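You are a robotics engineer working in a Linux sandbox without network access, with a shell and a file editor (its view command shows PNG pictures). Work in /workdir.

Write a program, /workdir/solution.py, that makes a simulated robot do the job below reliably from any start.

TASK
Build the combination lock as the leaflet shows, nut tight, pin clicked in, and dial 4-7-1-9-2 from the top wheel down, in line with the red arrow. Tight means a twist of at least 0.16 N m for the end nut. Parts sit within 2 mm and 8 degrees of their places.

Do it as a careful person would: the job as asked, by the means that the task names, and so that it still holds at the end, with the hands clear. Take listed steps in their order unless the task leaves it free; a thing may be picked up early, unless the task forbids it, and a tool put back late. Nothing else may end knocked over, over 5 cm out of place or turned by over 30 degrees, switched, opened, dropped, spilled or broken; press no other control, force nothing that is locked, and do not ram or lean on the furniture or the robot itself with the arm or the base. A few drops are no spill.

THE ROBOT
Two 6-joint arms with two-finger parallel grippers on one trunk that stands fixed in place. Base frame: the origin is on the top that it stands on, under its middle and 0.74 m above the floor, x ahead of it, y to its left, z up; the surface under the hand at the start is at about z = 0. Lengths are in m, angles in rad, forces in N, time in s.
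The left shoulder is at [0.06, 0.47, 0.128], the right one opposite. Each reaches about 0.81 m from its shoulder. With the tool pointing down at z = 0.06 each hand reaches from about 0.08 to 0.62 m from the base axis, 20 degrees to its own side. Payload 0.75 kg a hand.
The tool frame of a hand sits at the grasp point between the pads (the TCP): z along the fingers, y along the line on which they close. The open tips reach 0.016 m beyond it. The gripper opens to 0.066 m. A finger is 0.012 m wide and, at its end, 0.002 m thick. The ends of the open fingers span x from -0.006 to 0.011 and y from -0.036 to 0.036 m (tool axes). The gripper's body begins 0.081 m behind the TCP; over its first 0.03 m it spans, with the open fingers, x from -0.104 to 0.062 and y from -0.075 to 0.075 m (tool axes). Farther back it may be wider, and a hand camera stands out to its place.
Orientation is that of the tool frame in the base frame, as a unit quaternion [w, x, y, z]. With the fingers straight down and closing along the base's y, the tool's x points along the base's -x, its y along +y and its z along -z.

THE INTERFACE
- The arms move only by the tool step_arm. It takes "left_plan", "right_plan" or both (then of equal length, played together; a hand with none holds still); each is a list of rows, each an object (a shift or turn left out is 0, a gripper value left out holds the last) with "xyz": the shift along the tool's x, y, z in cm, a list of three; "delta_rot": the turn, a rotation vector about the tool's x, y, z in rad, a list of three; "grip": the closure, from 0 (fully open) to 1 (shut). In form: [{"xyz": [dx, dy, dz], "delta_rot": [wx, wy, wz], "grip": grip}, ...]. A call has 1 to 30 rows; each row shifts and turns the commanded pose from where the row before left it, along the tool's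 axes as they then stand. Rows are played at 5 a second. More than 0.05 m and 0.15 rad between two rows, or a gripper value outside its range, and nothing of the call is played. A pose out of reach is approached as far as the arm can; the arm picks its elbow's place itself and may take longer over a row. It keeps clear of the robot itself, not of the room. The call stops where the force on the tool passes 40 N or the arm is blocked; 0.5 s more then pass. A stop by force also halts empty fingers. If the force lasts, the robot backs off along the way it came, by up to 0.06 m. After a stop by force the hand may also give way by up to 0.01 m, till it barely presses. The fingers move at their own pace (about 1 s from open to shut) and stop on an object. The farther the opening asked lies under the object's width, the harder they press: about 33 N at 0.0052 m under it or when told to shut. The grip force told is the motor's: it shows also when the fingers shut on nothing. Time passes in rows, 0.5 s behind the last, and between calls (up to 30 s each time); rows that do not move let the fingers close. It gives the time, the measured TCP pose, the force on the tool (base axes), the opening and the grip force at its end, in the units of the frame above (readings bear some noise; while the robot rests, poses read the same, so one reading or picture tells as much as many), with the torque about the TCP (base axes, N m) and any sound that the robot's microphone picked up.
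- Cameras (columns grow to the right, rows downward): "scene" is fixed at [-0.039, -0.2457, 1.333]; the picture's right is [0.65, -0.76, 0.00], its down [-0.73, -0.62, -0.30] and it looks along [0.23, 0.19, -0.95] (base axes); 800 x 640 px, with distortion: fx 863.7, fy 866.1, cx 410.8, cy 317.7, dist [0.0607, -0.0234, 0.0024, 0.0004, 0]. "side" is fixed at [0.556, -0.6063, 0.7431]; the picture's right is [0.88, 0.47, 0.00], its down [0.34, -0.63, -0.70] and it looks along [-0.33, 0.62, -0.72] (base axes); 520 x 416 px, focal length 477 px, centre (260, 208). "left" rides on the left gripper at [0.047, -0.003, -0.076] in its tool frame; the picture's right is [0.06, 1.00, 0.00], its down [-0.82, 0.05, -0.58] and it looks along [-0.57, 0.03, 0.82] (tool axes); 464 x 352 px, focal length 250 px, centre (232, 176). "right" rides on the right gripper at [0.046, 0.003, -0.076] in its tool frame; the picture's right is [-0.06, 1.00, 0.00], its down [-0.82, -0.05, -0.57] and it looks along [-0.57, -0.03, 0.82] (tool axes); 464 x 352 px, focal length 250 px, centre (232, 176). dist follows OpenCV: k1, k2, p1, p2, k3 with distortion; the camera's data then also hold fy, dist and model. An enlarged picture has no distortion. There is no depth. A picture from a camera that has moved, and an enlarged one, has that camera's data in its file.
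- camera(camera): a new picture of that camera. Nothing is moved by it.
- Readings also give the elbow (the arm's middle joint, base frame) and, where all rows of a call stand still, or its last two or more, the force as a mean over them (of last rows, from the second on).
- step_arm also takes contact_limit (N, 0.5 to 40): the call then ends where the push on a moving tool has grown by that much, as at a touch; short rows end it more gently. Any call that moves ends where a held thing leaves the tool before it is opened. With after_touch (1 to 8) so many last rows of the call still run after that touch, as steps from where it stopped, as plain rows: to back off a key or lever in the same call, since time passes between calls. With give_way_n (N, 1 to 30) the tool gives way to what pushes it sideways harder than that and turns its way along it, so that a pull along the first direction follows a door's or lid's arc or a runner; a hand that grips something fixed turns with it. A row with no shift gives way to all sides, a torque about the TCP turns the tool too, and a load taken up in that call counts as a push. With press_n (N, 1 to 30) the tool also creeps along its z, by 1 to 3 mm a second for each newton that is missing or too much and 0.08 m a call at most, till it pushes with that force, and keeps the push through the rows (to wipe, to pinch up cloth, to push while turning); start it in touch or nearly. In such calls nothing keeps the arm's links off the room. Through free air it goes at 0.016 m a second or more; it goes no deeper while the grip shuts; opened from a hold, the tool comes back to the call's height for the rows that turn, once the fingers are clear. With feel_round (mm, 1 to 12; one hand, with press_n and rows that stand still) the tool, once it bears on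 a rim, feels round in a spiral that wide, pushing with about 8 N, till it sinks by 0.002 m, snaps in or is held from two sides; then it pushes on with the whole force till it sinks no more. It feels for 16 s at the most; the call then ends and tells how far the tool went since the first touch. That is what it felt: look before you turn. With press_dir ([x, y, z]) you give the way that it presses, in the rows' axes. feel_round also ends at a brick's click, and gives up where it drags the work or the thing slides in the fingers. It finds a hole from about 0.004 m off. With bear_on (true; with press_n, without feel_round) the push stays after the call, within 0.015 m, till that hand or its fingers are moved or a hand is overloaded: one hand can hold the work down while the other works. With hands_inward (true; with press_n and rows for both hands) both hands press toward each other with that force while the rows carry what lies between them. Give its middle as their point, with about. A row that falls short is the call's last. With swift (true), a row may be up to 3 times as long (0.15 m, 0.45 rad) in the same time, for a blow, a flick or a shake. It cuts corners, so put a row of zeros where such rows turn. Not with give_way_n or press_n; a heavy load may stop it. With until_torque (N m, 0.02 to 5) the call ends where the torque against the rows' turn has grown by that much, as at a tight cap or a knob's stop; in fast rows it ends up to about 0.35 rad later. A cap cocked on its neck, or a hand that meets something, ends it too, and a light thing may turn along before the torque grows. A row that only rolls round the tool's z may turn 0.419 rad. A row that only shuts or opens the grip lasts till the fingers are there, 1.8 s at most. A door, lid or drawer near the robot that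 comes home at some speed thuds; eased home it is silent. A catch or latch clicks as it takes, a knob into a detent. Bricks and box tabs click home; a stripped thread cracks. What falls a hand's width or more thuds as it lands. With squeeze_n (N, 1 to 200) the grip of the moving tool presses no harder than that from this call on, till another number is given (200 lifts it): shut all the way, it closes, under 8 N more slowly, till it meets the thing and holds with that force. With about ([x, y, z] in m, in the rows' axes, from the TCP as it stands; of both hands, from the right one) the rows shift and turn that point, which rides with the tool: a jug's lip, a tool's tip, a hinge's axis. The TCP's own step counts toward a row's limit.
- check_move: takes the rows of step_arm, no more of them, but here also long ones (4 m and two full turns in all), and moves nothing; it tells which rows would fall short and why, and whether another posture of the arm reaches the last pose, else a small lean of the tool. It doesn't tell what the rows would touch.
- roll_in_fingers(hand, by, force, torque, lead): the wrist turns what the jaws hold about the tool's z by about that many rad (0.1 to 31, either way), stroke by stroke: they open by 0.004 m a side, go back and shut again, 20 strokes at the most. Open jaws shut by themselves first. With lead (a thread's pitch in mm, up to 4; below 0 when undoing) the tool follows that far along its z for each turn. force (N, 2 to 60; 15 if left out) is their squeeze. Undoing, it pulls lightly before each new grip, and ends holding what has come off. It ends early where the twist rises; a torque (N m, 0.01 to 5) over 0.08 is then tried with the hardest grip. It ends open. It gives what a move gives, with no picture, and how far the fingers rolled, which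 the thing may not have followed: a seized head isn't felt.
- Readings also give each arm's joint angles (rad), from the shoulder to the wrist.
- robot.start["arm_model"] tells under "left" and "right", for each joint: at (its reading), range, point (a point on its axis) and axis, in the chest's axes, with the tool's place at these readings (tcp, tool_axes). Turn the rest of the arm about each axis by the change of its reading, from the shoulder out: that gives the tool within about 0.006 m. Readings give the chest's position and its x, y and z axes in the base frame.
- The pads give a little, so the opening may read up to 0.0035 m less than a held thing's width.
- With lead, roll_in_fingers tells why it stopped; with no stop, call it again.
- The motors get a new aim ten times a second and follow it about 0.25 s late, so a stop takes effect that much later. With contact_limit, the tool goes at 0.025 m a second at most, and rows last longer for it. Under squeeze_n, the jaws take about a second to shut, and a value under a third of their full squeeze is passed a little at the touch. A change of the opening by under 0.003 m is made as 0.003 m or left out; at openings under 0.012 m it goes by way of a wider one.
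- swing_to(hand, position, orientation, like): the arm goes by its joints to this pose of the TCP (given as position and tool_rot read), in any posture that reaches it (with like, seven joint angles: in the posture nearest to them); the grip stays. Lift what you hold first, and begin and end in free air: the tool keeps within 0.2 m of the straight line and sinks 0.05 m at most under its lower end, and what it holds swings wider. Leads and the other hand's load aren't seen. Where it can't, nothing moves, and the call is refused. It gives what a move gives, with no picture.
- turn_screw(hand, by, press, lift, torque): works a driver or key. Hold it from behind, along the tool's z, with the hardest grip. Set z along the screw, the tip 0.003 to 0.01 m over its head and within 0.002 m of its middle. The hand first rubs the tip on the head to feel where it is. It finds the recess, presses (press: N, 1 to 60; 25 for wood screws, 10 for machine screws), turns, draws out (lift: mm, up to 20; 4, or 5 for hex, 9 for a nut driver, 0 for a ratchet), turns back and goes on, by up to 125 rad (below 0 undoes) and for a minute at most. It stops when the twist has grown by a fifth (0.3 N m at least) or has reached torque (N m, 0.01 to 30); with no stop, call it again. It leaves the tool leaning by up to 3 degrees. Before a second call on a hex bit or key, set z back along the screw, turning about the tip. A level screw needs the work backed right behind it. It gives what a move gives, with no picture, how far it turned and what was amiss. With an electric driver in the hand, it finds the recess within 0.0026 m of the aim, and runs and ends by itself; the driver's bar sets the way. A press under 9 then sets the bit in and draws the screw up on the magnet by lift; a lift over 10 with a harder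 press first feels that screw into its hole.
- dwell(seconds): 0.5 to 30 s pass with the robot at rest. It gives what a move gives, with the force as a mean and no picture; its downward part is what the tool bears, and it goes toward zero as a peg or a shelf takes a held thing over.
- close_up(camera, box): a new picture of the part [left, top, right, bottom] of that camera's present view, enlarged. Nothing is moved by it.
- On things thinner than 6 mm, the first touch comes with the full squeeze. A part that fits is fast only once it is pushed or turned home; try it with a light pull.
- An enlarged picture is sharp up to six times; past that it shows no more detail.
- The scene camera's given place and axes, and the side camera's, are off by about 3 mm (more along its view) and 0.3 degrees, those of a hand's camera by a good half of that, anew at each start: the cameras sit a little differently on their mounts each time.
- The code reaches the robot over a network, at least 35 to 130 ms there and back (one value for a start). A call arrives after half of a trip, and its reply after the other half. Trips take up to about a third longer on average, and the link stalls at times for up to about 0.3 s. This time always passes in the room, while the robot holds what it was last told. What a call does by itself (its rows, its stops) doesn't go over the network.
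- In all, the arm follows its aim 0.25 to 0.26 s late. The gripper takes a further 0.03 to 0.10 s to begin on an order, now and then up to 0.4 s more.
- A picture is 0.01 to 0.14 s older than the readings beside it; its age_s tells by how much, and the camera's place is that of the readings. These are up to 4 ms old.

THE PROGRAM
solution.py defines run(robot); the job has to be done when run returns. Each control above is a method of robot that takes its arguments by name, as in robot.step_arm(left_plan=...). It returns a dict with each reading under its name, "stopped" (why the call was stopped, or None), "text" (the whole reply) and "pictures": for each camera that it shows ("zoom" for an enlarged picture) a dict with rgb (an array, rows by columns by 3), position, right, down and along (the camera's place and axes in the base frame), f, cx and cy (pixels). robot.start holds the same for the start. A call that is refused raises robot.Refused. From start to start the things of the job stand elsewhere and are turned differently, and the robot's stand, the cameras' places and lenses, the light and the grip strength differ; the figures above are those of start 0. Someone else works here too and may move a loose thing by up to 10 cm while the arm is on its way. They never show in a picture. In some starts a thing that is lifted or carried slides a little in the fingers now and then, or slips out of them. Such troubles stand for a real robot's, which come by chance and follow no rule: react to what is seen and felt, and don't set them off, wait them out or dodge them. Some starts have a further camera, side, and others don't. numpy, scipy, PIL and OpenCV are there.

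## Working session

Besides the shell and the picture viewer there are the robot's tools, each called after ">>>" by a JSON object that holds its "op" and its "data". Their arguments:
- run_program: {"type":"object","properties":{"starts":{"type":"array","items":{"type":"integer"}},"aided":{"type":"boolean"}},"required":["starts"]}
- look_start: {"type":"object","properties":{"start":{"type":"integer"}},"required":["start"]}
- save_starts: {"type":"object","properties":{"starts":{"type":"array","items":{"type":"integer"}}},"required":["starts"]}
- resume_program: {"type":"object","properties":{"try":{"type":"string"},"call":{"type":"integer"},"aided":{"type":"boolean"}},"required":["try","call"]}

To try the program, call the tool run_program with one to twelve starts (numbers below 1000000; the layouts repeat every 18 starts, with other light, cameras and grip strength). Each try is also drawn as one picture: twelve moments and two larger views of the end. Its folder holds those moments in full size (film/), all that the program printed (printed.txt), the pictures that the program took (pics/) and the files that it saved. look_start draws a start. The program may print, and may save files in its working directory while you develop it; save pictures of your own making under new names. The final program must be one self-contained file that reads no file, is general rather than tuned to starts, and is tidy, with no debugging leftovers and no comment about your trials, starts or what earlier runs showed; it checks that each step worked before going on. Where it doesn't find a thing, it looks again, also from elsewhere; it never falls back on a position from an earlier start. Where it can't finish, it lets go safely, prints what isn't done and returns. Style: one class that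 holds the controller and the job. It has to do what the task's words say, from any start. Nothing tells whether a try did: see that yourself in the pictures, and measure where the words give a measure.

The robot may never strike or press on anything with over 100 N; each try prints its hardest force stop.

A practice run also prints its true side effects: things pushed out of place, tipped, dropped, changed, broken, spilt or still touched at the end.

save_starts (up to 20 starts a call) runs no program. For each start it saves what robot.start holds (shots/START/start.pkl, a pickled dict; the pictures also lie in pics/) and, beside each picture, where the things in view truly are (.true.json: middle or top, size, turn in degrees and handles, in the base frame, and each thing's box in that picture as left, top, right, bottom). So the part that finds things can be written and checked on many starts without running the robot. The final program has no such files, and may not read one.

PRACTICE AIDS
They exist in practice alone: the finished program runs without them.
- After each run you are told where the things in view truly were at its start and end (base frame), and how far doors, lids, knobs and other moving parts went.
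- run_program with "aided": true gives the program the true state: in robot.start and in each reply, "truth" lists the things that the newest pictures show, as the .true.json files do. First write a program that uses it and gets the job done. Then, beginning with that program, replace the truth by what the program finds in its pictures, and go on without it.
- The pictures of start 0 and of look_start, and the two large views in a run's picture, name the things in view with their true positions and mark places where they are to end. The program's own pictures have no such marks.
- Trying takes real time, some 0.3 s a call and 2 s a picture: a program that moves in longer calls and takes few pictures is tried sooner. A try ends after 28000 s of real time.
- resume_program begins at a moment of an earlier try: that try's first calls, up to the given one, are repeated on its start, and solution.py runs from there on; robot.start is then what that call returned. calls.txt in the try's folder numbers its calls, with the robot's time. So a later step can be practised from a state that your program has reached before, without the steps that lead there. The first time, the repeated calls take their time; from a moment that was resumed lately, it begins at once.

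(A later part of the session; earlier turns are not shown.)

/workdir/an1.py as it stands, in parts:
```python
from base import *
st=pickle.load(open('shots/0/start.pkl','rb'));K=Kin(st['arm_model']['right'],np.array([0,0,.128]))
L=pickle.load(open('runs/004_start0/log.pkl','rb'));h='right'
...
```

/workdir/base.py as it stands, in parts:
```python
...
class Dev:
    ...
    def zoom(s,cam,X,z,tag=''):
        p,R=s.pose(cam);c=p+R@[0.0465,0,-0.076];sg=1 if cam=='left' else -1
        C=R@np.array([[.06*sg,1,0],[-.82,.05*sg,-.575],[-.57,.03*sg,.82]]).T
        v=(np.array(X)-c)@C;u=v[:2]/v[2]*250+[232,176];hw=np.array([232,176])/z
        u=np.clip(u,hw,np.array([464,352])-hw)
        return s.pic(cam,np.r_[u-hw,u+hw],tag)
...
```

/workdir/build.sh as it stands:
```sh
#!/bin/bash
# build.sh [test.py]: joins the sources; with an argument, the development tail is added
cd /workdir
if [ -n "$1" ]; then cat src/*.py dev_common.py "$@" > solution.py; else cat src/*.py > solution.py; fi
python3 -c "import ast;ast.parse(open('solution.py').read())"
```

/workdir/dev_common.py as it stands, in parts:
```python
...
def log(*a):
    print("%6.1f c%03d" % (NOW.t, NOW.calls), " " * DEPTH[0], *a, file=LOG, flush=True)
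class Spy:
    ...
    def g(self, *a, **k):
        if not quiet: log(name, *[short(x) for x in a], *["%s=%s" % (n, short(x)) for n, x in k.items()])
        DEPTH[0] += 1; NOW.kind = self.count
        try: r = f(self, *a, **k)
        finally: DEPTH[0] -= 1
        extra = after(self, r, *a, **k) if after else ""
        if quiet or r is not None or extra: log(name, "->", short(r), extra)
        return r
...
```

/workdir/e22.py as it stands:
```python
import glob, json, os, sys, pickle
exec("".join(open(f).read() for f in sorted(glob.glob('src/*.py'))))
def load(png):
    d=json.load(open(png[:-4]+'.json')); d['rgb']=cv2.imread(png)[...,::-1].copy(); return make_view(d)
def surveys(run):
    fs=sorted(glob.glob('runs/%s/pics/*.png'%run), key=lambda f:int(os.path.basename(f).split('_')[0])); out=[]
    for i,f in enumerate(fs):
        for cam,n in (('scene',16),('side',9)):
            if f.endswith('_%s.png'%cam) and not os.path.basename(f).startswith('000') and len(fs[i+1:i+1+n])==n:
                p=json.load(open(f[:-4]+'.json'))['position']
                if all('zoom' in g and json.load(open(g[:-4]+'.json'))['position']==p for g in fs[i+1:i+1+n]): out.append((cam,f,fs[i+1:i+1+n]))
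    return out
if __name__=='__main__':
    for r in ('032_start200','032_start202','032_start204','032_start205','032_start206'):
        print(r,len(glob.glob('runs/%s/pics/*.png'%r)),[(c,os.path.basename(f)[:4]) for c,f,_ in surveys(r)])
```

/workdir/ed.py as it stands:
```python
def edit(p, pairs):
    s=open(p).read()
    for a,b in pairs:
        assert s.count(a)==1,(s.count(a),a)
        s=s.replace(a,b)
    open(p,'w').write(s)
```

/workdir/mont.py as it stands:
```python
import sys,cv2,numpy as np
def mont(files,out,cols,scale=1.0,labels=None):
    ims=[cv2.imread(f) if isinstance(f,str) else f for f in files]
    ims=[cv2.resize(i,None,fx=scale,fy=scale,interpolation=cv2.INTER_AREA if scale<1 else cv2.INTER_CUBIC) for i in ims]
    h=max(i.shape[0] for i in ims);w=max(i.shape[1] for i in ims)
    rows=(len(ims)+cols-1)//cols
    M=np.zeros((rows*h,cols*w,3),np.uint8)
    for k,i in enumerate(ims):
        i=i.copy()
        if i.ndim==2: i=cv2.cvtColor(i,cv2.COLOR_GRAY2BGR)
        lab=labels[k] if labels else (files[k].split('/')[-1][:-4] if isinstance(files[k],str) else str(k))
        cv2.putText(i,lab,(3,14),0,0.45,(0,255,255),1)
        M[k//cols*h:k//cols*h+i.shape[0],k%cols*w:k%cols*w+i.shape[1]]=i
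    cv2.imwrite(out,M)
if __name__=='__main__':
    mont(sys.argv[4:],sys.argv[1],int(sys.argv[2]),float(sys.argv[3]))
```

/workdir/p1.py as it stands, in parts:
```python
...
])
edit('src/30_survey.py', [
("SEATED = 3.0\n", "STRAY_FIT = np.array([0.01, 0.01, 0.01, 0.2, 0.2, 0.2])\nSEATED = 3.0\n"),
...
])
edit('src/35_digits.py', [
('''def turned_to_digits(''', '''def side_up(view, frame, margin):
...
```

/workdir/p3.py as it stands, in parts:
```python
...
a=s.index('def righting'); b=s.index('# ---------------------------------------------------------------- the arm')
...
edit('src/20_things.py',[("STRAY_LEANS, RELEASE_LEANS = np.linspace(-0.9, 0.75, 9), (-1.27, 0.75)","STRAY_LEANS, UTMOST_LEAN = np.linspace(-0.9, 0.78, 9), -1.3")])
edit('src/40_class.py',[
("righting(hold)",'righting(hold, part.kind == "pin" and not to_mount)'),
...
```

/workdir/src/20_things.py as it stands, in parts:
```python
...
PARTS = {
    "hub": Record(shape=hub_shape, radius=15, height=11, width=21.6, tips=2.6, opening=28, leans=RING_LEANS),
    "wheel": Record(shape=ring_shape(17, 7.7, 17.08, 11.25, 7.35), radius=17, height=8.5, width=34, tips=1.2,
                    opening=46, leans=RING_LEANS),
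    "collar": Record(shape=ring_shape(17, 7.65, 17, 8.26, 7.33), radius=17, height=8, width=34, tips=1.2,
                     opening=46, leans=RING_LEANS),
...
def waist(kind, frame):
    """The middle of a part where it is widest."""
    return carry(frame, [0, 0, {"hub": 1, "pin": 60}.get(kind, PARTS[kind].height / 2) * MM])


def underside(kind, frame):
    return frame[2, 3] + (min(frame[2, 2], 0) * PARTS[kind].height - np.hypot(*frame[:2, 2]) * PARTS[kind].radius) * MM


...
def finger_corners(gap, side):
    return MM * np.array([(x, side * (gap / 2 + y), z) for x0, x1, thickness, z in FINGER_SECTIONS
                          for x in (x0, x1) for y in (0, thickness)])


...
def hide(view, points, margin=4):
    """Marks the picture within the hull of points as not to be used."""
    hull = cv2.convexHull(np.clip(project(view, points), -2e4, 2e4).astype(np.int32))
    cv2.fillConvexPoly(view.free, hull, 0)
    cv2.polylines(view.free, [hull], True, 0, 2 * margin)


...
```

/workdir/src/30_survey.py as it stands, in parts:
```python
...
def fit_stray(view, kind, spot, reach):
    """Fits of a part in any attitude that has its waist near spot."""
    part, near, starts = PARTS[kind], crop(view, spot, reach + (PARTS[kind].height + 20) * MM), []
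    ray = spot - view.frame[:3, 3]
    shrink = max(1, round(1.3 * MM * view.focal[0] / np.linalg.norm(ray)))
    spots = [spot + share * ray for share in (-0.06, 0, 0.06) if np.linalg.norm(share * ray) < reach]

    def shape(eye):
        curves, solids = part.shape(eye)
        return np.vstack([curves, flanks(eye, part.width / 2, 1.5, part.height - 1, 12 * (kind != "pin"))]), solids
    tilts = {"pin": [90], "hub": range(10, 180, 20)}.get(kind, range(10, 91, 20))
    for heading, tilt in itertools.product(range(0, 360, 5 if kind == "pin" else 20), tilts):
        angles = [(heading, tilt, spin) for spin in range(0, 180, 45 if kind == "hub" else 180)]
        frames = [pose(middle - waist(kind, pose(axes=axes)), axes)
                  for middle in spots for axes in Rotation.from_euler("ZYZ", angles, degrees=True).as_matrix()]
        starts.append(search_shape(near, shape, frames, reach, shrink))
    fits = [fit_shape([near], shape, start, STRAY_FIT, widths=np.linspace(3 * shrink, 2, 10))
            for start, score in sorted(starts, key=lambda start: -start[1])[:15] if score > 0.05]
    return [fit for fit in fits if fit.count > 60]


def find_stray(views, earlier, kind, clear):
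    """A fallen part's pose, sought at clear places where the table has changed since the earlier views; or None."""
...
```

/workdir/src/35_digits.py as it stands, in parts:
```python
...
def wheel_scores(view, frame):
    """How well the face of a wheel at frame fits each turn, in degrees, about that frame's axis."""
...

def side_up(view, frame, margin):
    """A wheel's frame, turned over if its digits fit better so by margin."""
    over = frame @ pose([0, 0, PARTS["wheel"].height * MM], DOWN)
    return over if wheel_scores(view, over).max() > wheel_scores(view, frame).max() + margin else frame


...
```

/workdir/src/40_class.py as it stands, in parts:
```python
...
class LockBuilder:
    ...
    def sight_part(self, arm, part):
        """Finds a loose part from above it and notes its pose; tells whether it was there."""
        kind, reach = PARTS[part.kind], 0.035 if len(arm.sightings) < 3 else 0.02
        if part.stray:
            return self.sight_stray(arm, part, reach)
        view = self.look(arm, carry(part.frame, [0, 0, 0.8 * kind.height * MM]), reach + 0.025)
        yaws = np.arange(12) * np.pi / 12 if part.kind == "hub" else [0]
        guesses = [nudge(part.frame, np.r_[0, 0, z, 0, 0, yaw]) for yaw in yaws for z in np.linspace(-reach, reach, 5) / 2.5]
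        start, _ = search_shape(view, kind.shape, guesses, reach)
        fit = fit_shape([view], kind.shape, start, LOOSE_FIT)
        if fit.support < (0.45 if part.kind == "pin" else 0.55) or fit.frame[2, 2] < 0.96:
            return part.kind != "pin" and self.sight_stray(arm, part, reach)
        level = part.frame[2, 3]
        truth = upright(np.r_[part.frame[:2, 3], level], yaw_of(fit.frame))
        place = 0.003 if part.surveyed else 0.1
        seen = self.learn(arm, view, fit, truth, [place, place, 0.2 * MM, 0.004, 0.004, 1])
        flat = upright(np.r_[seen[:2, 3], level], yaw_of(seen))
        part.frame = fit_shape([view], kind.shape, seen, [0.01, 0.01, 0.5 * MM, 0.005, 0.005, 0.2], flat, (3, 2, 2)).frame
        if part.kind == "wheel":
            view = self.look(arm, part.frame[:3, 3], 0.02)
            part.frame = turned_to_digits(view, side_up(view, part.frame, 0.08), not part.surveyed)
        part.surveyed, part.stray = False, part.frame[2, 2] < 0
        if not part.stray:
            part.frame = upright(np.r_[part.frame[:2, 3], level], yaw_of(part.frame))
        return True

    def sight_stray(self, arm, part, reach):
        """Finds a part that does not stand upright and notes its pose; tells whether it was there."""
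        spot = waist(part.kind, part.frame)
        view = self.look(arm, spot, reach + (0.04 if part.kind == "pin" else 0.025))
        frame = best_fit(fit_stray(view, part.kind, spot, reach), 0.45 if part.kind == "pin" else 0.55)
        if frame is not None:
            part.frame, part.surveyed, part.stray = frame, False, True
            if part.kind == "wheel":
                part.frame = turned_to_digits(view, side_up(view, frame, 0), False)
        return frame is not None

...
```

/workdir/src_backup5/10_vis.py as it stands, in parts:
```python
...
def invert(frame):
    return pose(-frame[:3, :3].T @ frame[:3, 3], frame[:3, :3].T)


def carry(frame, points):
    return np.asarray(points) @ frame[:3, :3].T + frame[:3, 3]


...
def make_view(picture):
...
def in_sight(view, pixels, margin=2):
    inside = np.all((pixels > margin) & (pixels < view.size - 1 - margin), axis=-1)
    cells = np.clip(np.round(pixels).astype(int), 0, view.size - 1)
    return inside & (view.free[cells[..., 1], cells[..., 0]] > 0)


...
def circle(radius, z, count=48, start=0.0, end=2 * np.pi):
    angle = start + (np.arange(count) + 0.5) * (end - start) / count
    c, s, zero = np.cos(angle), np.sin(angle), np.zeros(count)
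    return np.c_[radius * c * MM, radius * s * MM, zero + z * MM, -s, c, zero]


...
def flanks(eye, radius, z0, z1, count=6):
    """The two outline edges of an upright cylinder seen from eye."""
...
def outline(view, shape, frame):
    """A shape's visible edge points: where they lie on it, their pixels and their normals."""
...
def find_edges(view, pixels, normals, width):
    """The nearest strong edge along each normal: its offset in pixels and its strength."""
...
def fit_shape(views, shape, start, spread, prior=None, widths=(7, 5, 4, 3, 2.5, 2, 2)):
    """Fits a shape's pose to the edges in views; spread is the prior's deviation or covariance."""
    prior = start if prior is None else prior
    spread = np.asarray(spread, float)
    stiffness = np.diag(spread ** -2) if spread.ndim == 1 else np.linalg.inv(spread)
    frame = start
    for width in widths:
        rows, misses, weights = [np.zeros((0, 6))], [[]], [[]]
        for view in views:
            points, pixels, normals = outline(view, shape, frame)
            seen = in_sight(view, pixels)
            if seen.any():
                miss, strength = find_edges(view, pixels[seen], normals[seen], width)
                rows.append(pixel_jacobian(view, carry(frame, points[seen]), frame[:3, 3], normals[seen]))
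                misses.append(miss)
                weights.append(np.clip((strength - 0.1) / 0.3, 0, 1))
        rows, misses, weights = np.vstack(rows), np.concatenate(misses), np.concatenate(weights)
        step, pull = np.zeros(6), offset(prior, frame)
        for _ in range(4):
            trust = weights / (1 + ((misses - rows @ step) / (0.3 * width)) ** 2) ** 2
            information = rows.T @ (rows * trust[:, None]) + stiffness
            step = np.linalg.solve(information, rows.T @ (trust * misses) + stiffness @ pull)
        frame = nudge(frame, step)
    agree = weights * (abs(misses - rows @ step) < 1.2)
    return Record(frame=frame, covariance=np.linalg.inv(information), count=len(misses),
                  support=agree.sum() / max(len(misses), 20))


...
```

```bash
cd /workdir && grep -n -B8 -A6 "d087 waist" runs/048_start214/log.txt | cut -c1-230; grep -n -B6 -A4 "d125 waist" runs/048_start208/log.txt | cut -c1-260;  grep -n -B6 -A4 "d126 waist" runs/048_start213/log.txt | cut -c1-260; python3 mont.py v/m.png 3 0.7 runs/048_start214/d087* runs/048_start208/d125* runs/048_start213/d126* runs/048_start210/d106* runs/048_start210/d108* runs/048_start211/d133* runs/048_start211/d139* runs/048_start214/d108* runs/048_start211/d093*
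```

```text
858- 511.1 c559  add_part
859- 511.1 c559   fetch hub
860- 511.1 c559    best_grasp -> None 
861- 511.1 c559    best_grasp -> cost 11.36 right [381.7 -155.0 9.4] lean 0.78
862- 511.1 c559    pick right hub False
863- 511.1 c559     hover right hub False
864- 521.5 c562      travel -> True z 48.5 miss [-2.6 -0.7  0.9 -0.5 -0.   0.2] sag [ 2 -7  1 -3 -6  9] F [0.5 0.1 3.2] gap 49.8
865- 521.5 c562     hover -> cost 11.36 
866: 521.5 c563      sight_stray -> True d087 waist [ 380.32 -155.5     8.33] axis [-0.    0.01 -1.  ] tilt 179 sup [0.77 0.75 0.76 0.76 0.75 0.76 0.55 0.72]
867- 521.5 c563     sight_part -> True sup 0.77/155 0.75/153 0.76/154 0.76/154 0.75/153 0.76/152 0.55/189 0.72/154 d088 res [ 0.17 -0.12  0.04  0.09 -0.14  0.04] [380.3 -155.5 9.3] yaw 46.5
868- 525.5 c564     steer -> True z 31.9 miss [-0.4 -0.8 -1.5  0.   0.   0.1] sag [ 1 -5  1 -4 -6  6] F [0.6 0.1 2.7] gap 41.8
869- 525.5 c564     settle right [383.3 -163.8 14.4] 0.0012
870- 525.5 c564     settle -> True 
871- 525.5 c564     lower right [383.3 -163.8 13.8] 0.0090 0.0110
872- 526.7 c565      steer -> True z 22.6 miss [ 0.3 -0.4  0.3  0.1  0.1 -0.1] sag [ 1 -6  2 -5 -6  8] F [1.1 0.5 4. ] gap 41.8
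1102- 604.8 c630    best_grasp -> None 
1103- 604.8 c630    best_grasp -> cost 0.01 left [328.8 143.1 -22.6] lean 0.06
1104- 604.8 c630    pick left collar False
1105- 604.8 c630     hover left collar False
1106- 615.7 c632      travel -> True z 50.3 miss [ 0.7  5.9  1.8 -0.8  0.5  0.5] sag [  3 -10   8  -2  -6   2] F [-3.2  4.4  0.2] gap 53.8
1107- 615.7 c632     hover -> cost 0.01 
1108: 615.7 c633      sight_stray -> True d125 waist [330.97 142.65   3.03] axis [-0.02  0.02  1.  ] tilt 2 sup [0.95 0.97 0.96 0.97 0.97 0.96 0.97 0.96]
1109- 615.7 c633     sight_part -> True sup 0.95/149 0.97/147 0.96/148 0.97/148 0.97/148 0.96/147 0.97/148 0.96/147 d126 res [-0.1   0.26  0.06 -0.09 -0.02  0.07] [331.0 142.6 -1.0] yaw 160.2
1110- 615.7 c633     hover left collar False
1111- 617.9 c635      travel -> True z 53.8 miss [-0.5  0.9 -1.7  0.3  0.3  0.4] sag [ 3 -7  8 -1 -4  5] F [ 5.7 -7.4 -1.7] gap 53.8
1112- 617.9 c635     hover -> cost 0.00 
1072- 636.3 c699    best_grasp -> cost 0.98 right [53.7 -149.1 18.7] lean 0.57
1073- 636.3 c699    pick right wheel False
1074- 636.3 c699     hover right wheel False
1075- 647.6 c701      travel -> True z 63.5 miss [ 9.5 -0.6 -0.4  0.3  2.1 -2.6] sag [  9   2 -15  -1  15   5] F [-0.3 -2.3  0.8] gap 53.8
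1076- 647.6 c701     hover -> cost 0.98 
1077- 647.6 c702       SIDE up 0.52 over 0.53 tilt 0
1078: 647.6 c702      sight_stray -> True d126 waist [  44.93 -162.91    3.91] axis [ 0.  0. -1.] tilt 180 sup [0.95 0.88 0.96 0.96 0.95 0.95 0.89 0.88]
1079- 647.6 c702     sight_part -> True sup 0.95/130 0.88/134 0.96/130 0.96/129 0.95/129 0.95/130 0.89/135 0.88/135 d127 res [-0.45 -0.2   0.03 -0.01  0.06 -0.06] [44.9 -162.9 8.2] yaw 105.8
1080- 647.6 c702     hover right wheel False
1081- 652.5 c704      travel -> True z 50.1 miss [ 0.2 -1.4 -0.7  0.2  0.9 -0.1] sag [ 4 -1 -7  5  9 -5] F [-0.3 -8.5  1.2] gap 53.8
1082- 652.5 c704     hover -> cost 11.30 
```

View /workdir/v/m.png

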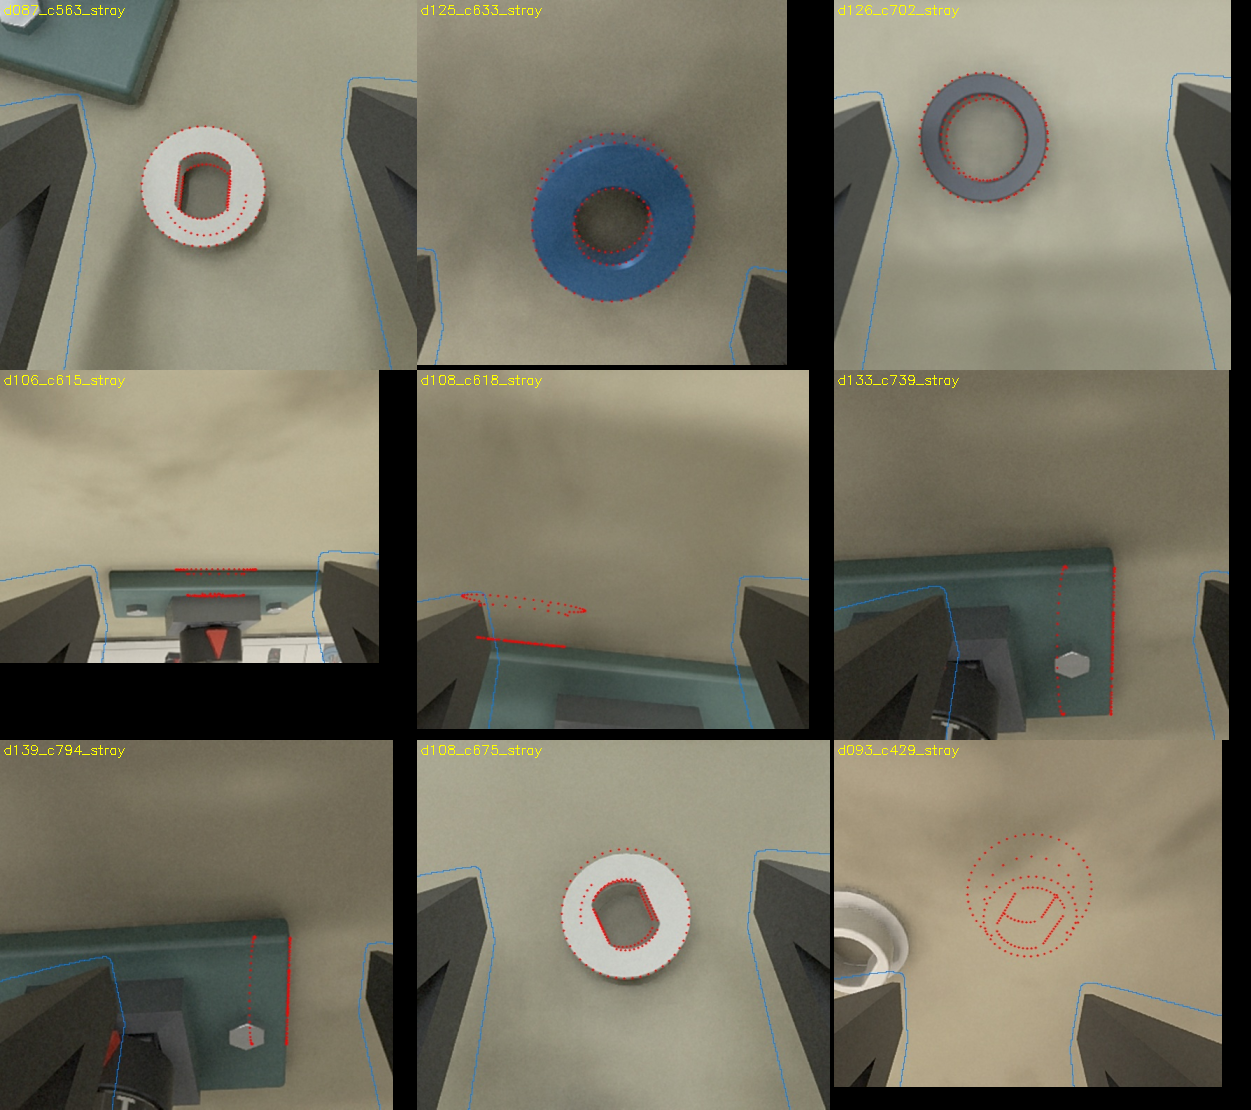

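```bash
cd /workdir && cat e25.py; ls runs/048_start210/pics | head -5; ls runs/048_start210/pics | wc -l; sed -n 610,620p runs/048_start210/calls.txt | cut -c1-200; ls runs/048_start210/pics | grep -E "^(6[01][0-9])_" | tr '\n' ' '; grep -h "sight_stray ->" runs/0[34]*/log.txt | wc -l
```

```text
from e22 import *
import e22, time, multiprocessing as mp, re
def cases():
    C=[('runs/035_start204/pics/%d_zoom.png'%n,'wheel',np.array([.3585,-.1458,.016]),np.array([-.04,1,0])) for n in (596,619,642,646)]
    return C+(pickle.load(open('stray_cases.pkl','rb')) if os.path.exists('stray_cases.pkl') else [])
def one(a):
    (f,kind,p,ax),seed,cell,top=a; e22.CELL,e22.TOP=cell,top
    rng=np.random.default_rng(seed); v=load(f); t=time.time()
    fits=fit_stray(v,kind,p+rng.uniform(-1,1,3)*[.01,.01,.01],0.02); b=max(fits,key=lambda f:f.support)
    d=b.frame[:3,2]@unit(ax); d=abs(d) if kind not in('hub','pin') else d
    return d>0.99, b.support, time.time()-t
if __name__=='__main__':
    C=cases()
    with mp.Pool(2) as P:
        for cell,top in ((0.6,15),(1,15),(1.4,15),(1,30)):
            R=np.array(P.map(one,[(c,s,cell,top) for c in C for s in range(6)])).reshape(len(C),6,3)
            print(cell,top,R[...,0].sum(1),R[...,1].min(1).round(2),R[...,2].mean().round(1))
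000_left.json
000_left.png
000_right.json
000_right.png
000_scene.json
1020
610 553.0 s close_up
611 553.1 s close_up
612 561.1 s camera
613 561.3 s check_move
614 566.1 s step_arm
615 566.1 s close_up
616 569.0 s check_move
617 572.8 s step_arm
618 572.9 s close_up
619 575.7 s check_move
620 577.1 s step_arm
600_zoom.json 600_zoom.png 601_zoom.json 601_zoom.png 602_zoom.json 602_zoom.png 603_zoom.json 603_zoom.png 604_zoom.json 604_zoom.png 605_zoom.json 605_zoom.png 606_zoom.json 606_zoom.png 607_zoom.json 607_zoom.png 608_zoom.json 608_zoom.png 609_zoom.json 609_zoom.png 610_zoom.json 610_zoom.png 611_side.json 611_side.png 612_zoom.json 612_zoom.png 613_zoom.json 613_zoom.png 614_zoom.json 614_zoom.png 615_zoom.json 615_zoom.png 616_zoom.json 616_zoom.png 617_zoom.json 617_zoom.png 618_zoom.json 618_zoom.png 619_zoom.json 619_zoom.png 83
```

```bash
cd /workdir && cat > e28.py <<'E'
import glob,re,os,pickle,json,multiprocessing as mp
exec(''.join(open(f).read() for f in sorted(glob.glob('/workdir/src/*.py'))))
def load(png):
    d = json.load(open(png[:-4] + ".json")); d["rgb"] = cv2.imread(png)[..., ::-1].copy(); return make_view(d)
def collect(run):
    out=[]; L=open(run+'/log.txt').read().split('\n')
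    if not any('sight_stray ->' in l for l in L): return out
    pics=[f for f in glob.glob(run+'/pics/*zoom.png') if json.load(open(f[:-4]+'.json'))['position'][2]<0.3]
    small=np.array([(cv2.resize(cv2.imread(f),(24,24),interpolation=cv2.INTER_AREA)/255.)**.65*255 for f in pics])
    for l in L:
        m=re.search(r'hover (left|right) (\w+)',l)
        if m: arm,kind=m.groups()
        m=re.search(r'gap ([\d.]+)',l)
        if m: gap=float(m.group(1))
        m=re.search(r'sight_stray -> (\w+) (d\d+) waist \[(.*?)\] axis \[(.*?)\]',l)
        if m:
            d=glob.glob(run+'/'+m.group(2)+'_*stray.jpg')[0]
            e=abs(small-cv2.resize(cv2.imread(d),(24,24),interpolation=cv2.INTER_AREA)).mean((1,2,3))
            out.append(dict(pic=pics[e.argmin()],err=e.min(),d=d,kind=kind,arm=arm,gap=gap,ok=m.group(1),spot=np.array(m.group(3).split(),float)/1e3,axis=np.array(m.group(4).split(),float)))
    return out
if __name__=='__main__':
    with mp.Pool(2) as P: C=sum(P.map(collect,[r for r in sorted(glob.glob('runs/0[34]*')) if os.path.exists(r+'/log.txt')]),[])
    pickle.dump(C,open('stray_all.pkl','wb')); print(len(C),max(c['err'] for c in C))
E
python3 e28.py
cat > e29.py <<'E'
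from e28 import *
S=pickle.load(open('shots/0/start.pkl','rb')); J=LockBuilder(Record(start=S)); MOUNT={a.name:a.mount for a in J.arms}
def hand_view(c):
    v=load(c['pic']); t=v.frame@invert(MOUNT[c['arm']])
    for s in (1,-1): hide(v,carry(t,finger_corners(c['gap'],s)),8)
    return v
def one(c):
    v=hand_view(c); kind=c['kind']; part=PARTS[kind]
    ray=v.frame[:3,:3]@np.r_[(v.size/2-v.centre)/v.focal,1]
    spot=c['spot']; dist=np.linalg.norm(spot-v.frame[:3,3])
    fits=fit_stray(v,kind,spot,0.025)
    if not fits: return '%s none'%c['d'][5:],v.rgb
    f=max(fits,key=lambda f:f.support)
    def shape(eye):
        curves, solids = part.shape(eye)
        return np.vstack([curves, flanks(eye, part.width / 2, 1.5, part.height - 1, 12 * (kind != "pin"))]), solids
    _,px,n=outline(v,shape,f.frame); s=in_sight(v,px); px,n=px[s],n[s]
    miss,st=find_edges(v,px,n,2); ag=np.clip((st-.1)/.3,0,1)*(abs(miss)<1.2)
    ev=np.linalg.eigvalsh((n*ag[:,None]).T@n)
    im=v.rgb.copy()
    for p in px: cv2.circle(im,tuple(p.round().astype(int).tolist()),1,(255,0,0),-1)
    return '%s %s sup %.2f n %d weak %.1f under %.0f'%(c['d'][5:-10],kind,f.support,f.count,ev[0],1e3*underside(kind,f.frame)),im
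if __name__=='__main__':
    C=pickle.load(open('stray_all.pkl','rb'))
    with mp.Pool(2) as P: R=P.map(one,C)
    ims=[]
    for k,(s,im) in enumerate(R):
        print(k,s); im=cv2.resize(im[...,::-1],(170,150),interpolation=cv2.INTER_AREA); cv2.putText(im,str(k),(2,14),0,.5,(0,255,255)); ims.append(im)
    ims+=[ims[0]*0]*(-len(ims)%11)
    cv2.imwrite('v/m.png',np.vstack([np.hstack(ims[i:i+11]) for i in range(0,len(ims),11)]))
E
python3 e29.py
```

```text
83 40.205424432621356
0 035_start204/d001_c551 wheel sup 0.86 n 147 weak 56.6 under -1
1 035_start204/d003_c574 wheel sup 0.86 n 147 weak 56.8 under -1
2 035_start204/d005_c597 wheel sup 0.85 n 148 weak 56.8 under -1
3 035_start204/d007_c601 wheel sup 0.85 n 146 weak 56.8 under -0
4 037_start205/d001_c735 hub sup 0.75 n 141 weak 40.5 under 4
5 037_start205/d005_c779 hub sup 0.87 n 140 weak 46.2 under 2
6 037_start205/d007_c782 hub sup 0.80 n 133 weak 43.9 under 1
7 037_start205/d011_c828 hub sup 0.70 n 132 weak 40.6 under 0
8 037_start205/d015_c871 hub sup 0.79 n 150 weak 54.9 under -12
9 037_start205/d019_c918 hub sup 0.84 n 135 weak 43.4 under 1
10 037_start205/d023_c958 hub sup 0.80 n 131 weak 44.7 under 4
11 039_start205/d001_c735 hub sup 0.82 n 154 weak 58.6 under -10
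12 040_start206/d001_c607 hub sup 0.99 n 144 weak 60.8 under -4
13 040_start206/d003_c642 hub sup 0.75 n 146 weak 45.4 under 1
14 040_start206/d005_c645 hub sup 0.82 n 148 weak 54.8 under -4
15 040_start206/d007_c649 hub sup 0.89 n 151 weak 57.3 under 2
16 040_start206/d009_c686 hub sup 0.53 n 158 weak 19.7 under -4
17 040_start206/d011_c711 hub sup 0.53 n 119 weak 20.1 under -3
18 043_start200/d001_c948 pin sup 0.69 n 108 weak 22.2 under -6
19 043_start200/d003_c983 pin sup 0.63 n 114 weak 31.4 under -14
20 044_start202/d001_c611 hub sup 0.77 n 154 weak 53.4 under -2
21 044_start202/d003_c615 hub sup 0.78 n 150 weak 46.1 under -6
22 044_start202/d005_c619 hub sup 0.81 n 153 weak 55.5 under 2
23 045_start205/d001_c735 hub sup 0.81 n 153 weak 57.4 under -11
24 046_start206/d001_c607 hub sup 0.73 n 154 weak 50.7 under -3
25 046_start206/d003_c641 hub sup 0.85 n 144 weak 55.7 under -3
26 046_start206/d005_c645 hub sup 0.83 n 144 weak 53.8 under -1
27 046_start206/d007_c649 hub sup 0.87 n 144 weak 57.4 under -4
28 047_start204/d001_c551 wheel sup 0.90 n 149 weak 63.9 under -5
29 047_start204/d003_c555 wheel sup 0.84 n 146 weak 57.5 under -0
30 048_start208/d125_c633 collar sup 0.98 n 148 weak 64.5 under 3
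31 048_start208/d127_c636 collar sup 0.98 n 149 weak 64.2 under 2
32 048_start210/d035_c216 hub sup 0.05 n 134 weak 0.3 under -17
33 048_start210/d104_c582_stray.jpg none
34 048_start210/d106_c615 hub sup 0.77 n 163 weak 2.3 under -1
35 048_start210/d108_c618 hub sup 0.56 n 163 weak 2.1 under -3
36 048_start210/d110_c621 hub sup 0.61 n 156 weak 0.4 under 25
37 048_start210/d112_c661 hub sup 0.83 n 127 weak 11.6 under 19
38 048_start210/d114_c664 hub sup 0.62 n 164 weak 0.1 under 22
39 048_start210/d116_c668 hub sup 0.54 n 164 weak 0.1 under -23
40 048_start210/d118_c702_stray.jpg none
41 048_start210/d120_c705 hub sup 0.60 n 165 weak 0.8 under 21
42 048_start210/d122_c709 hub sup 0.65 n 164 weak 0.8 under 3
43 048_start210/d124_c749 hub sup 0.79 n 162 weak 2.6 under -1
44 048_start210/d126_c752 hub sup 0.68 n 142 weak 0.7 under 33
45 048_start210/d128_c755 hub sup 0.55 n 157 weak 0.3 under -0
46 048_start210/d130_c788_stray.jpg none
47 048_start210/d132_c791 hub sup 0.61 n 165 weak 0.1 under 23
48 048_start210/d134_c794 hub sup 0.56 n 163 weak 0.2 under 6
49 048_start210/d136_c827_stray.jpg none
50 048_start210/d138_c860_stray.jpg none
51 048_start210/d140_c893 hub sup 0.79 n 163 weak 2.1 under -1
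52 048_start210/d142_c896 hub sup 0.61 n 165 weak 0.8 under 25
53 048_start210/d144_c899 hub sup 0.65 n 159 weak 13.0 under 13
54 048_start211/d093_c429 hub sup 0.41 n 120 weak 4.5 under -8
55 048_start211/d133_c739 nut sup 0.79 n 134 weak 22.5 under 31
56 048_start211/d135_c742 nut sup 0.79 n 111 weak 0.4 under 41
57 048_start211/d137_c745 nut sup 0.78 n 124 weak 23.2 under 74
58 048_start211/d139_c794 nut sup 0.75 n 135 weak 15.8 under -11
59 048_start211/d141_c797 nut sup 0.79 n 97 weak 0.5 under 2
60 048_start211/d143_c801 nut sup 0.77 n 95 weak 5.1 under 12
61 048_start211/d145_c836 nut sup 0.77 n 133 weak 14.8 under 32
62 048_start211/d147_c839 nut sup 0.82 n 134 weak 16.0 under 9
63 048_start211/d149_c842 nut sup 0.76 n 135 weak 1.1 under 12
64 048_start212/d162_c794 pin sup 0.68 n 114 weak 38.2 under -5
65 048_start213/d053_c320 wheel sup 0.12 n 136 weak 3.8 under 3
66 048_start213/d126_c702 wheel sup 0.96 n 130 weak 59.0 under -1
67 048_start213/d128_c705 wheel sup 0.88 n 151 weak 60.5 under -4
68 048_start213/d130_c708 wheel sup 0.85 n 151 weak 54.8 under -4
69 048_start213/d162_c958 pin sup 0.66 n 114 weak 33.2 under -3
70 048_start213/d164_c961 pin sup 0.78 n 114 weak 31.1 under -3
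71 048_start213/d166_c1000 pin sup 0.72 n 114 weak 30.5 under -12
72 048_start214/d087_c563 hub sup 0.80 n 157 weak 50.3 under 1
73 048_start214/d108_c675 hub sup 0.67 n 152 weak 36.2 under -5
74 048_start214/d110_c690 hub sup 0.93 n 136 weak 54.3 under -1
75 048_start214/d112_c693 hub sup 0.82 n 149 weak 49.5 under -2
76 048_start214/d166_c1076 pin sup 0.65 n 112 weak 23.0 under -6
77 048_start214/d168_c1079 pin sup 0.70 n 114 weak 31.8 under 1
78 048_start214/d170_c1118 pin sup 0.57 n 114 weak 25.8 under -1
79 048_start215/d169_c954 pin sup 0.78 n 92 weak 29.0 under -3
80 048_start215/d171_c991 pin sup 0.72 n 106 weak 28.2 under -4
81 048_start215/d173_c1029 pin sup 0.82 n 98 weak 17.7 under -1
82 048_start215/d175_c1033 pin sup 0.78 n 114 weak 34.3 under -3
```

View /workdir/v/m.png

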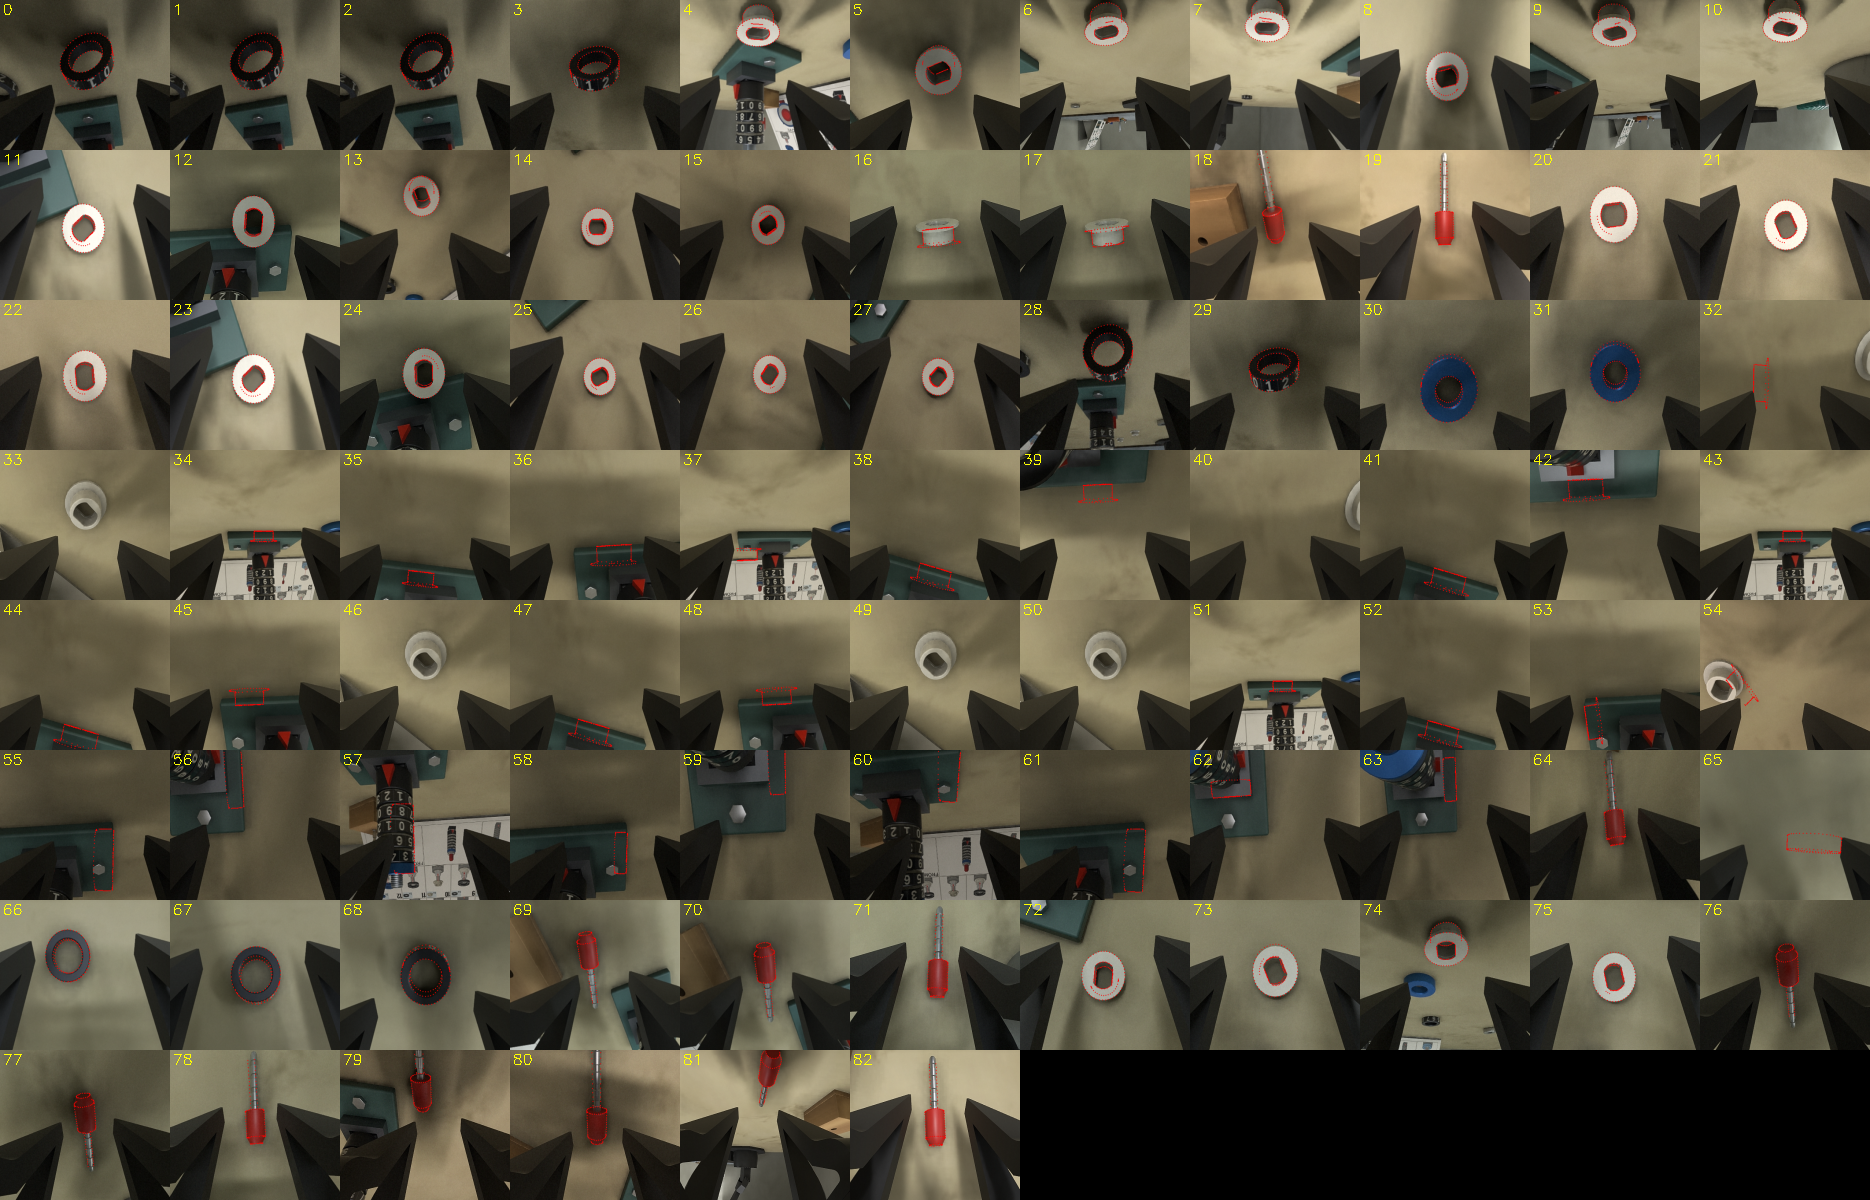

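```bash
cd /workdir && python3 - <<'E'
from ed import edit
edit('src/10_vis.py',[
("        rows, misses, weights = [np.zeros((0, 6))], [[]], [[]]\n","        rows, across, misses, weights = [np.zeros((0, 6))], [np.zeros((0, 2))], [[]], [[]]\n"),
("                misses.append(miss)\n","                across.append(normals[seen])\n                misses.append(miss)\n"),
("        rows, misses, weights = np.vstack(rows), np.concatenate(misses), np.concatenate(weights)\n","        rows, across, misses, weights = map(np.concatenate, (rows, across, misses, weights))\n"),
("                  support=agree.sum() / max(len(misses), 20))\n","                  support=agree.sum() / max(len(misses), 20), weakest=np.linalg.eigvalsh(agree * across.T @ across)[0])\n"),
('''    """Fits a shape's pose to the edges in views; spread is the prior's deviation or covariance."""\n''',
 '''    """Fits a shape's pose to the edges in views; spread is the prior's deviation or covariance.

    support is the share of its edge points that are met, weakest their number in the poorest direction."""\n''')])
edit('src/30_survey.py',[("    return [fit for fit in fits if fit.count > 60]\n","    return [fit for fit in fits if fit.count > 60 and fit.weakest > 16 and underside(kind, fit.frame) < 0.02]\n")])
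edit('src/40_class.py',[("side_up(view, frame, 0), False)","side_up(view, frame), False)"),("side_up(view, part.frame, 0.08)","side_up(view, part.frame)")])
edit('src/35_digits.py',[("def side_up(view, frame, margin):\n    \"\"\"A wheel's frame, turned over if its digits fit better so by margin.\"\"\"","def side_up(view, frame):\n    \"\"\"A wheel's frame, turned over if its digits fit better so; in doubt it is taken to be the right way up.\"\"\""),
("wheel_scores(view, frame).max() + margin else frame","wheel_scores(view, frame).max() + 0.08 * frame[2, 2] else frame")])
E
cat runs/048*/log.txt | grep SIDE | awk '{print $5-$7}' | sort -g | tr '\n' ' '
cat > e30.py <<'E'
from e28 import *
def first_tiles(run):
    fs = sorted(glob.glob("/workdir/runs/%s/pics/*.png" % run), key=lambda f: int(os.path.basename(f).split("_")[0]))
    i = [i for i, f in enumerate(fs) if f.endswith("_scene.png") and not os.path.basename(f).startswith("000") and all("zoom" in g for g in fs[i + 1:i + 17])][0]
    return [load(f) for f in fs[i + 1:i + 17]]
def mk(t):
    rgb,frame,focal,centre,dist=t
    return make_view(dict(rgb=rgb,right=frame[:3,0],down=frame[:3,1],along=frame[:3,2],position=frame[:3,3],f=focal[0],fy=focal[1],cx=centre[0]+.5,cy=centre[1]+.5,dist=dist))
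C=[('043_start200',944,'032_start200','pin',(.237,-.179)),('044_start202',606,'032_start202','hub',(.135,-.026)),('045_start205',731,'032_start205','hub',(.238,.137)),('046_start206',602,'032_start206','hub',(.226,-.107)),('046_start206',637,'032_start206','hub',(.287,-.014)),('047_start204',547,'032_start204','wheel',(.351,-.141)),
('048_start212',790,None,'pin',(.39,-.157)),('048_start213',954,None,'pin',(.264,-.082)),('048_start213',995,None,'pin',(.068,.083)),('048_start214',1072,None,'pin',(.155,-.103)),('048_start214',1112,None,'pin',(.152,-.088)),('048_start215',950,None,'pin',(.254,.072)),('048_start215',987,None,'pin',(.25,.029)),('048_start215',1024,None,'pin',(.209,.015)),('048_start210',578,None,'hub',(.173,-.041)),('048_start210',611,None,'hub',(.139,-.146)),('048_start211',656,None,'nut',(.28,-.04)),('040_start206',682,'032_start206','hub',None)]
def one(c):
    run,call,base,kind,p=c
    fs=glob.glob(f'runs/{run}/tiles_c*_scene.pkl'); f=min(fs,key=lambda f:abs(int(f.split('_c')[-1].split('_')[0])-call))
    V=[mk(t) for t in pickle.load(open(f,'rb'))[1:]]; got=[]
    global best_fit
    best_fit=lambda fits,least: got.extend(fits)
    find_stray(V,first_tiles(base or run),kind,lambda s: p is None or np.linalg.norm(s[:2]-p)<.04)
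    got.sort(key=lambda f:-f.support)
    return f[5:]+' '+kind+' '+' | '.join('sup %.2f weak %.0f under %.0f at %s'%(g.support,g.weakest,1e3*underside(kind,g.frame),waist(kind,g.frame)[:2].round(3)) for g in got[:2])
if __name__=='__main__':
    with mp.Pool(2) as P: print('\n'.join(P.map(one,C)))
E
echo; python3 e30.py
```

```text
-0.01 0.01 0.04 0.05 0.05 0.06 0.07 0.08 0.08 0.09 0.09 0.09 0.09 0.1 0.1 0.1 0.11 0.11 0.11 0.11 0.11 0.11 0.11 0.11 0.11 0.12 0.12 0.12 0.12 0.12 0.12 0.13 0.13 0.13 0.13 0.13 0.13 0.13 0.13 0.13 0.13 0.14 0.14 0.14 0.14 0.14 0.14 0.15 0.15 0.15 0.15 0.15 0.15 0.16 0.16 0.16 0.16 0.16 0.16 0.16 0.17 0.17 0.17 0.17 0.17 0.17 0.17 0.18 0.18 0.18 0.18 0.18 0.18 0.18 0.19 0.19 0.19 0.19 0.19 0.19 0.19 0.19 0.2 0.2 0.21 0.22 0.22 0.22 0.22 0.22 0.23 0.23 0.23 0.24 0.24 0.24 0.25 0.26 
043_start200/tiles_c944_scene.pkl pin 
044_start202/tiles_c606_scene.pkl hub 
045_start205/tiles_c731_scene.pkl hub 
046_start206/tiles_c602_scene.pkl hub 
046_start206/tiles_c637_scene.pkl hub 
047_start204/tiles_c547_scene.pkl wheel 
048_start212/tiles_c790_scene.pkl pin 
048_start213/tiles_c954_scene.pkl pin 
048_start213/tiles_c995_scene.pkl pin 
048_start214/tiles_c1072_scene.pkl pin 
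048_start214/tiles_c1112_scene.pkl pin 
048_start215/tiles_c950_scene.pkl pin 
048_start215/tiles_c987_scene.pkl pin 
048_start215/tiles_c1024_scene.pkl pin 
048_start210/tiles_c568_scene.pkl hub 
048_start210/tiles_c601_scene.pkl hub 
048_start211/tiles_c656_scene.pkl nut 
040_start206/tiles_c681_scene.pkl hub 
```

```bash
cd /workdir && sed -i 's/^    global best_fit/    import e28/; s/^    best_fit=lambda/    e28.best_fit=lambda/' e30.py && python3 e30.py
```

```text
043_start200/tiles_c944_scene.pkl pin sup 0.68 weak 34 under 2 at [ 0.237 -0.182] | sup 0.65 weak 33 under 3 at [ 0.237 -0.182]
044_start202/tiles_c606_scene.pkl hub sup 0.78 weak 64 under -18 at [ 0.136 -0.027] | sup 0.78 weak 64 under -16 at [ 0.136 -0.027]
045_start205/tiles_c731_scene.pkl hub sup 0.84 weak 62 under 3 at [0.237 0.141] | sup 0.84 weak 62 under 3 at [0.237 0.141]
046_start206/tiles_c602_scene.pkl hub sup 0.84 weak 50 under -0 at [ 0.226 -0.109] | sup 0.84 weak 50 under -1 at [ 0.227 -0.109]
046_start206/tiles_c637_scene.pkl hub sup 0.82 weak 59 under -1 at [ 0.29  -0.015] | sup 0.82 weak 59 under -1 at [ 0.29  -0.015]
047_start204/tiles_c547_scene.pkl wheel sup 0.81 weak 37 under -8 at [ 0.361 -0.149] | sup 0.73 weak 37 under -8 at [ 0.361 -0.149]
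048_start212/tiles_c790_scene.pkl pin sup 0.67 weak 34 under 0 at [ 0.39  -0.158] | sup 0.65 weak 33 under -4 at [ 0.393 -0.159]
048_start213/tiles_c954_scene.pkl pin sup 0.73 weak 39 under 7 at [ 0.256 -0.08 ] | sup 0.72 weak 35 under 6 at [ 0.259 -0.081]
048_start213/tiles_c995_scene.pkl pin sup 0.76 weak 34 under -4 at [0.071 0.083] | sup 0.68 weak 34 under -0 at [0.069 0.083]
048_start214/tiles_c1072_scene.pkl pin sup 0.55 weak 19 under -19 at [ 0.161 -0.108] | sup 0.54 weak 18 under -22 at [ 0.161 -0.108]
048_start214/tiles_c1112_scene.pkl pin sup 0.71 weak 35 under 4 at [ 0.151 -0.088] | sup 0.69 weak 35 under 3 at [ 0.151 -0.088]
048_start215/tiles_c950_scene.pkl pin sup 0.73 weak 36 under 6 at [0.25 0.07] | sup 0.69 weak 36 under 4 at [0.251 0.07 ]
048_start215/tiles_c987_scene.pkl pin sup 0.85 weak 36 under -2 at [0.249 0.027] | sup 0.68 weak 29 under -1 at [0.249 0.027]
048_start215/tiles_c1024_scene.pkl pin sup 0.67 weak 31 under 4 at [0.205 0.017] | sup 0.67 weak 36 under 4 at [0.203 0.018]
048_start210/tiles_c568_scene.pkl hub sup 0.78 weak 64 under -9 at [ 0.17  -0.045] | sup 0.78 weak 64 under -9 at [ 0.17  -0.045]
048_start210/tiles_c601_scene.pkl hub 
048_start211/tiles_c656_scene.pkl nut 
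040_start206/tiles_c681_scene.pkl hub sup 0.93 weak 25 under -3 at [0.333 0.017] | sup 0.70 weak 24 under 0 at [0.324 0.017]
```

```bash
cd /workdir && ./build.sh && head -12 solution.py && head -12 final_v5.py && awk 'length>120{print FILENAME": "FNR": "length}' src/*.py; python3 -m pyflakes solution.py 2>&1 | head; python3 - <<'E'
import ast,re
s=open('solution.py').read(); t=ast.parse(s)
names=[n.name for n in ast.walk(t) if isinstance(n,ast.FunctionDef)]+[x.id for n in t.body if isinstance(n,ast.Assign) for x in ast.walk(n.targets[0]) if isinstance(x,ast.Name)]
print([n for n in names if len(re.findall(r'\b'+n+r'\b',s))<2])
E
grep -nE "open\(|imread|imwrite|truth\"|pickle|print\(" solution.py
```

```text
import itertools
from types import SimpleNamespace as Record

import cv2
import numpy as np
from scipy.spatial.transform import Rotation

MM = 1e-3
X_AXIS, Y_AXIS, Z_AXIS = np.eye(3)


# ---------------------------------------------------------------- poses (4 x 4 matrices)
import itertools
from types import SimpleNamespace as Record

import cv2
import numpy as np
from scipy.spatial.transform import Rotation

MM = 1e-3
X_AXIS, Y_AXIS, Z_AXIS = np.eye(3)


# ---------------------------------------------------------------- poses (4 x 4 matrices)
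src/30_survey.py: 41: 121
src/30_survey.py: 111: 123
src/30_survey.py: 121: 121
src/30_survey.py: 122: 123
src/40_class.py: 356: 126
src/40_class.py: 415: 124
src/40_class.py: 433: 125
src/40_class.py: 443: 122
src/40_class.py: 479: 126
src/40_class.py: 526: 121
src/40_class.py: 612: 121
src/40_class.py: 655: 127
src/40_class.py: 729: 128
src/40_class.py: 742: 128
src/40_class.py: 815: 124
src/40_class.py: 859: 122
src/40_class.py: 874: 122
src/40_class.py: 959: 122
src/40_class.py: 1045: 123
src/40_class.py: 1068: 127
src/40_class.py: 1074: 122
python3.13: No module named pyflakes
['__init__']
1949:            print("Not done: %s; left to do: %s." % (trouble, ", ".join(STACK[self.count:] + ["dialling"])))
1958:            print("The hands are not parked: %s." % trouble)
```

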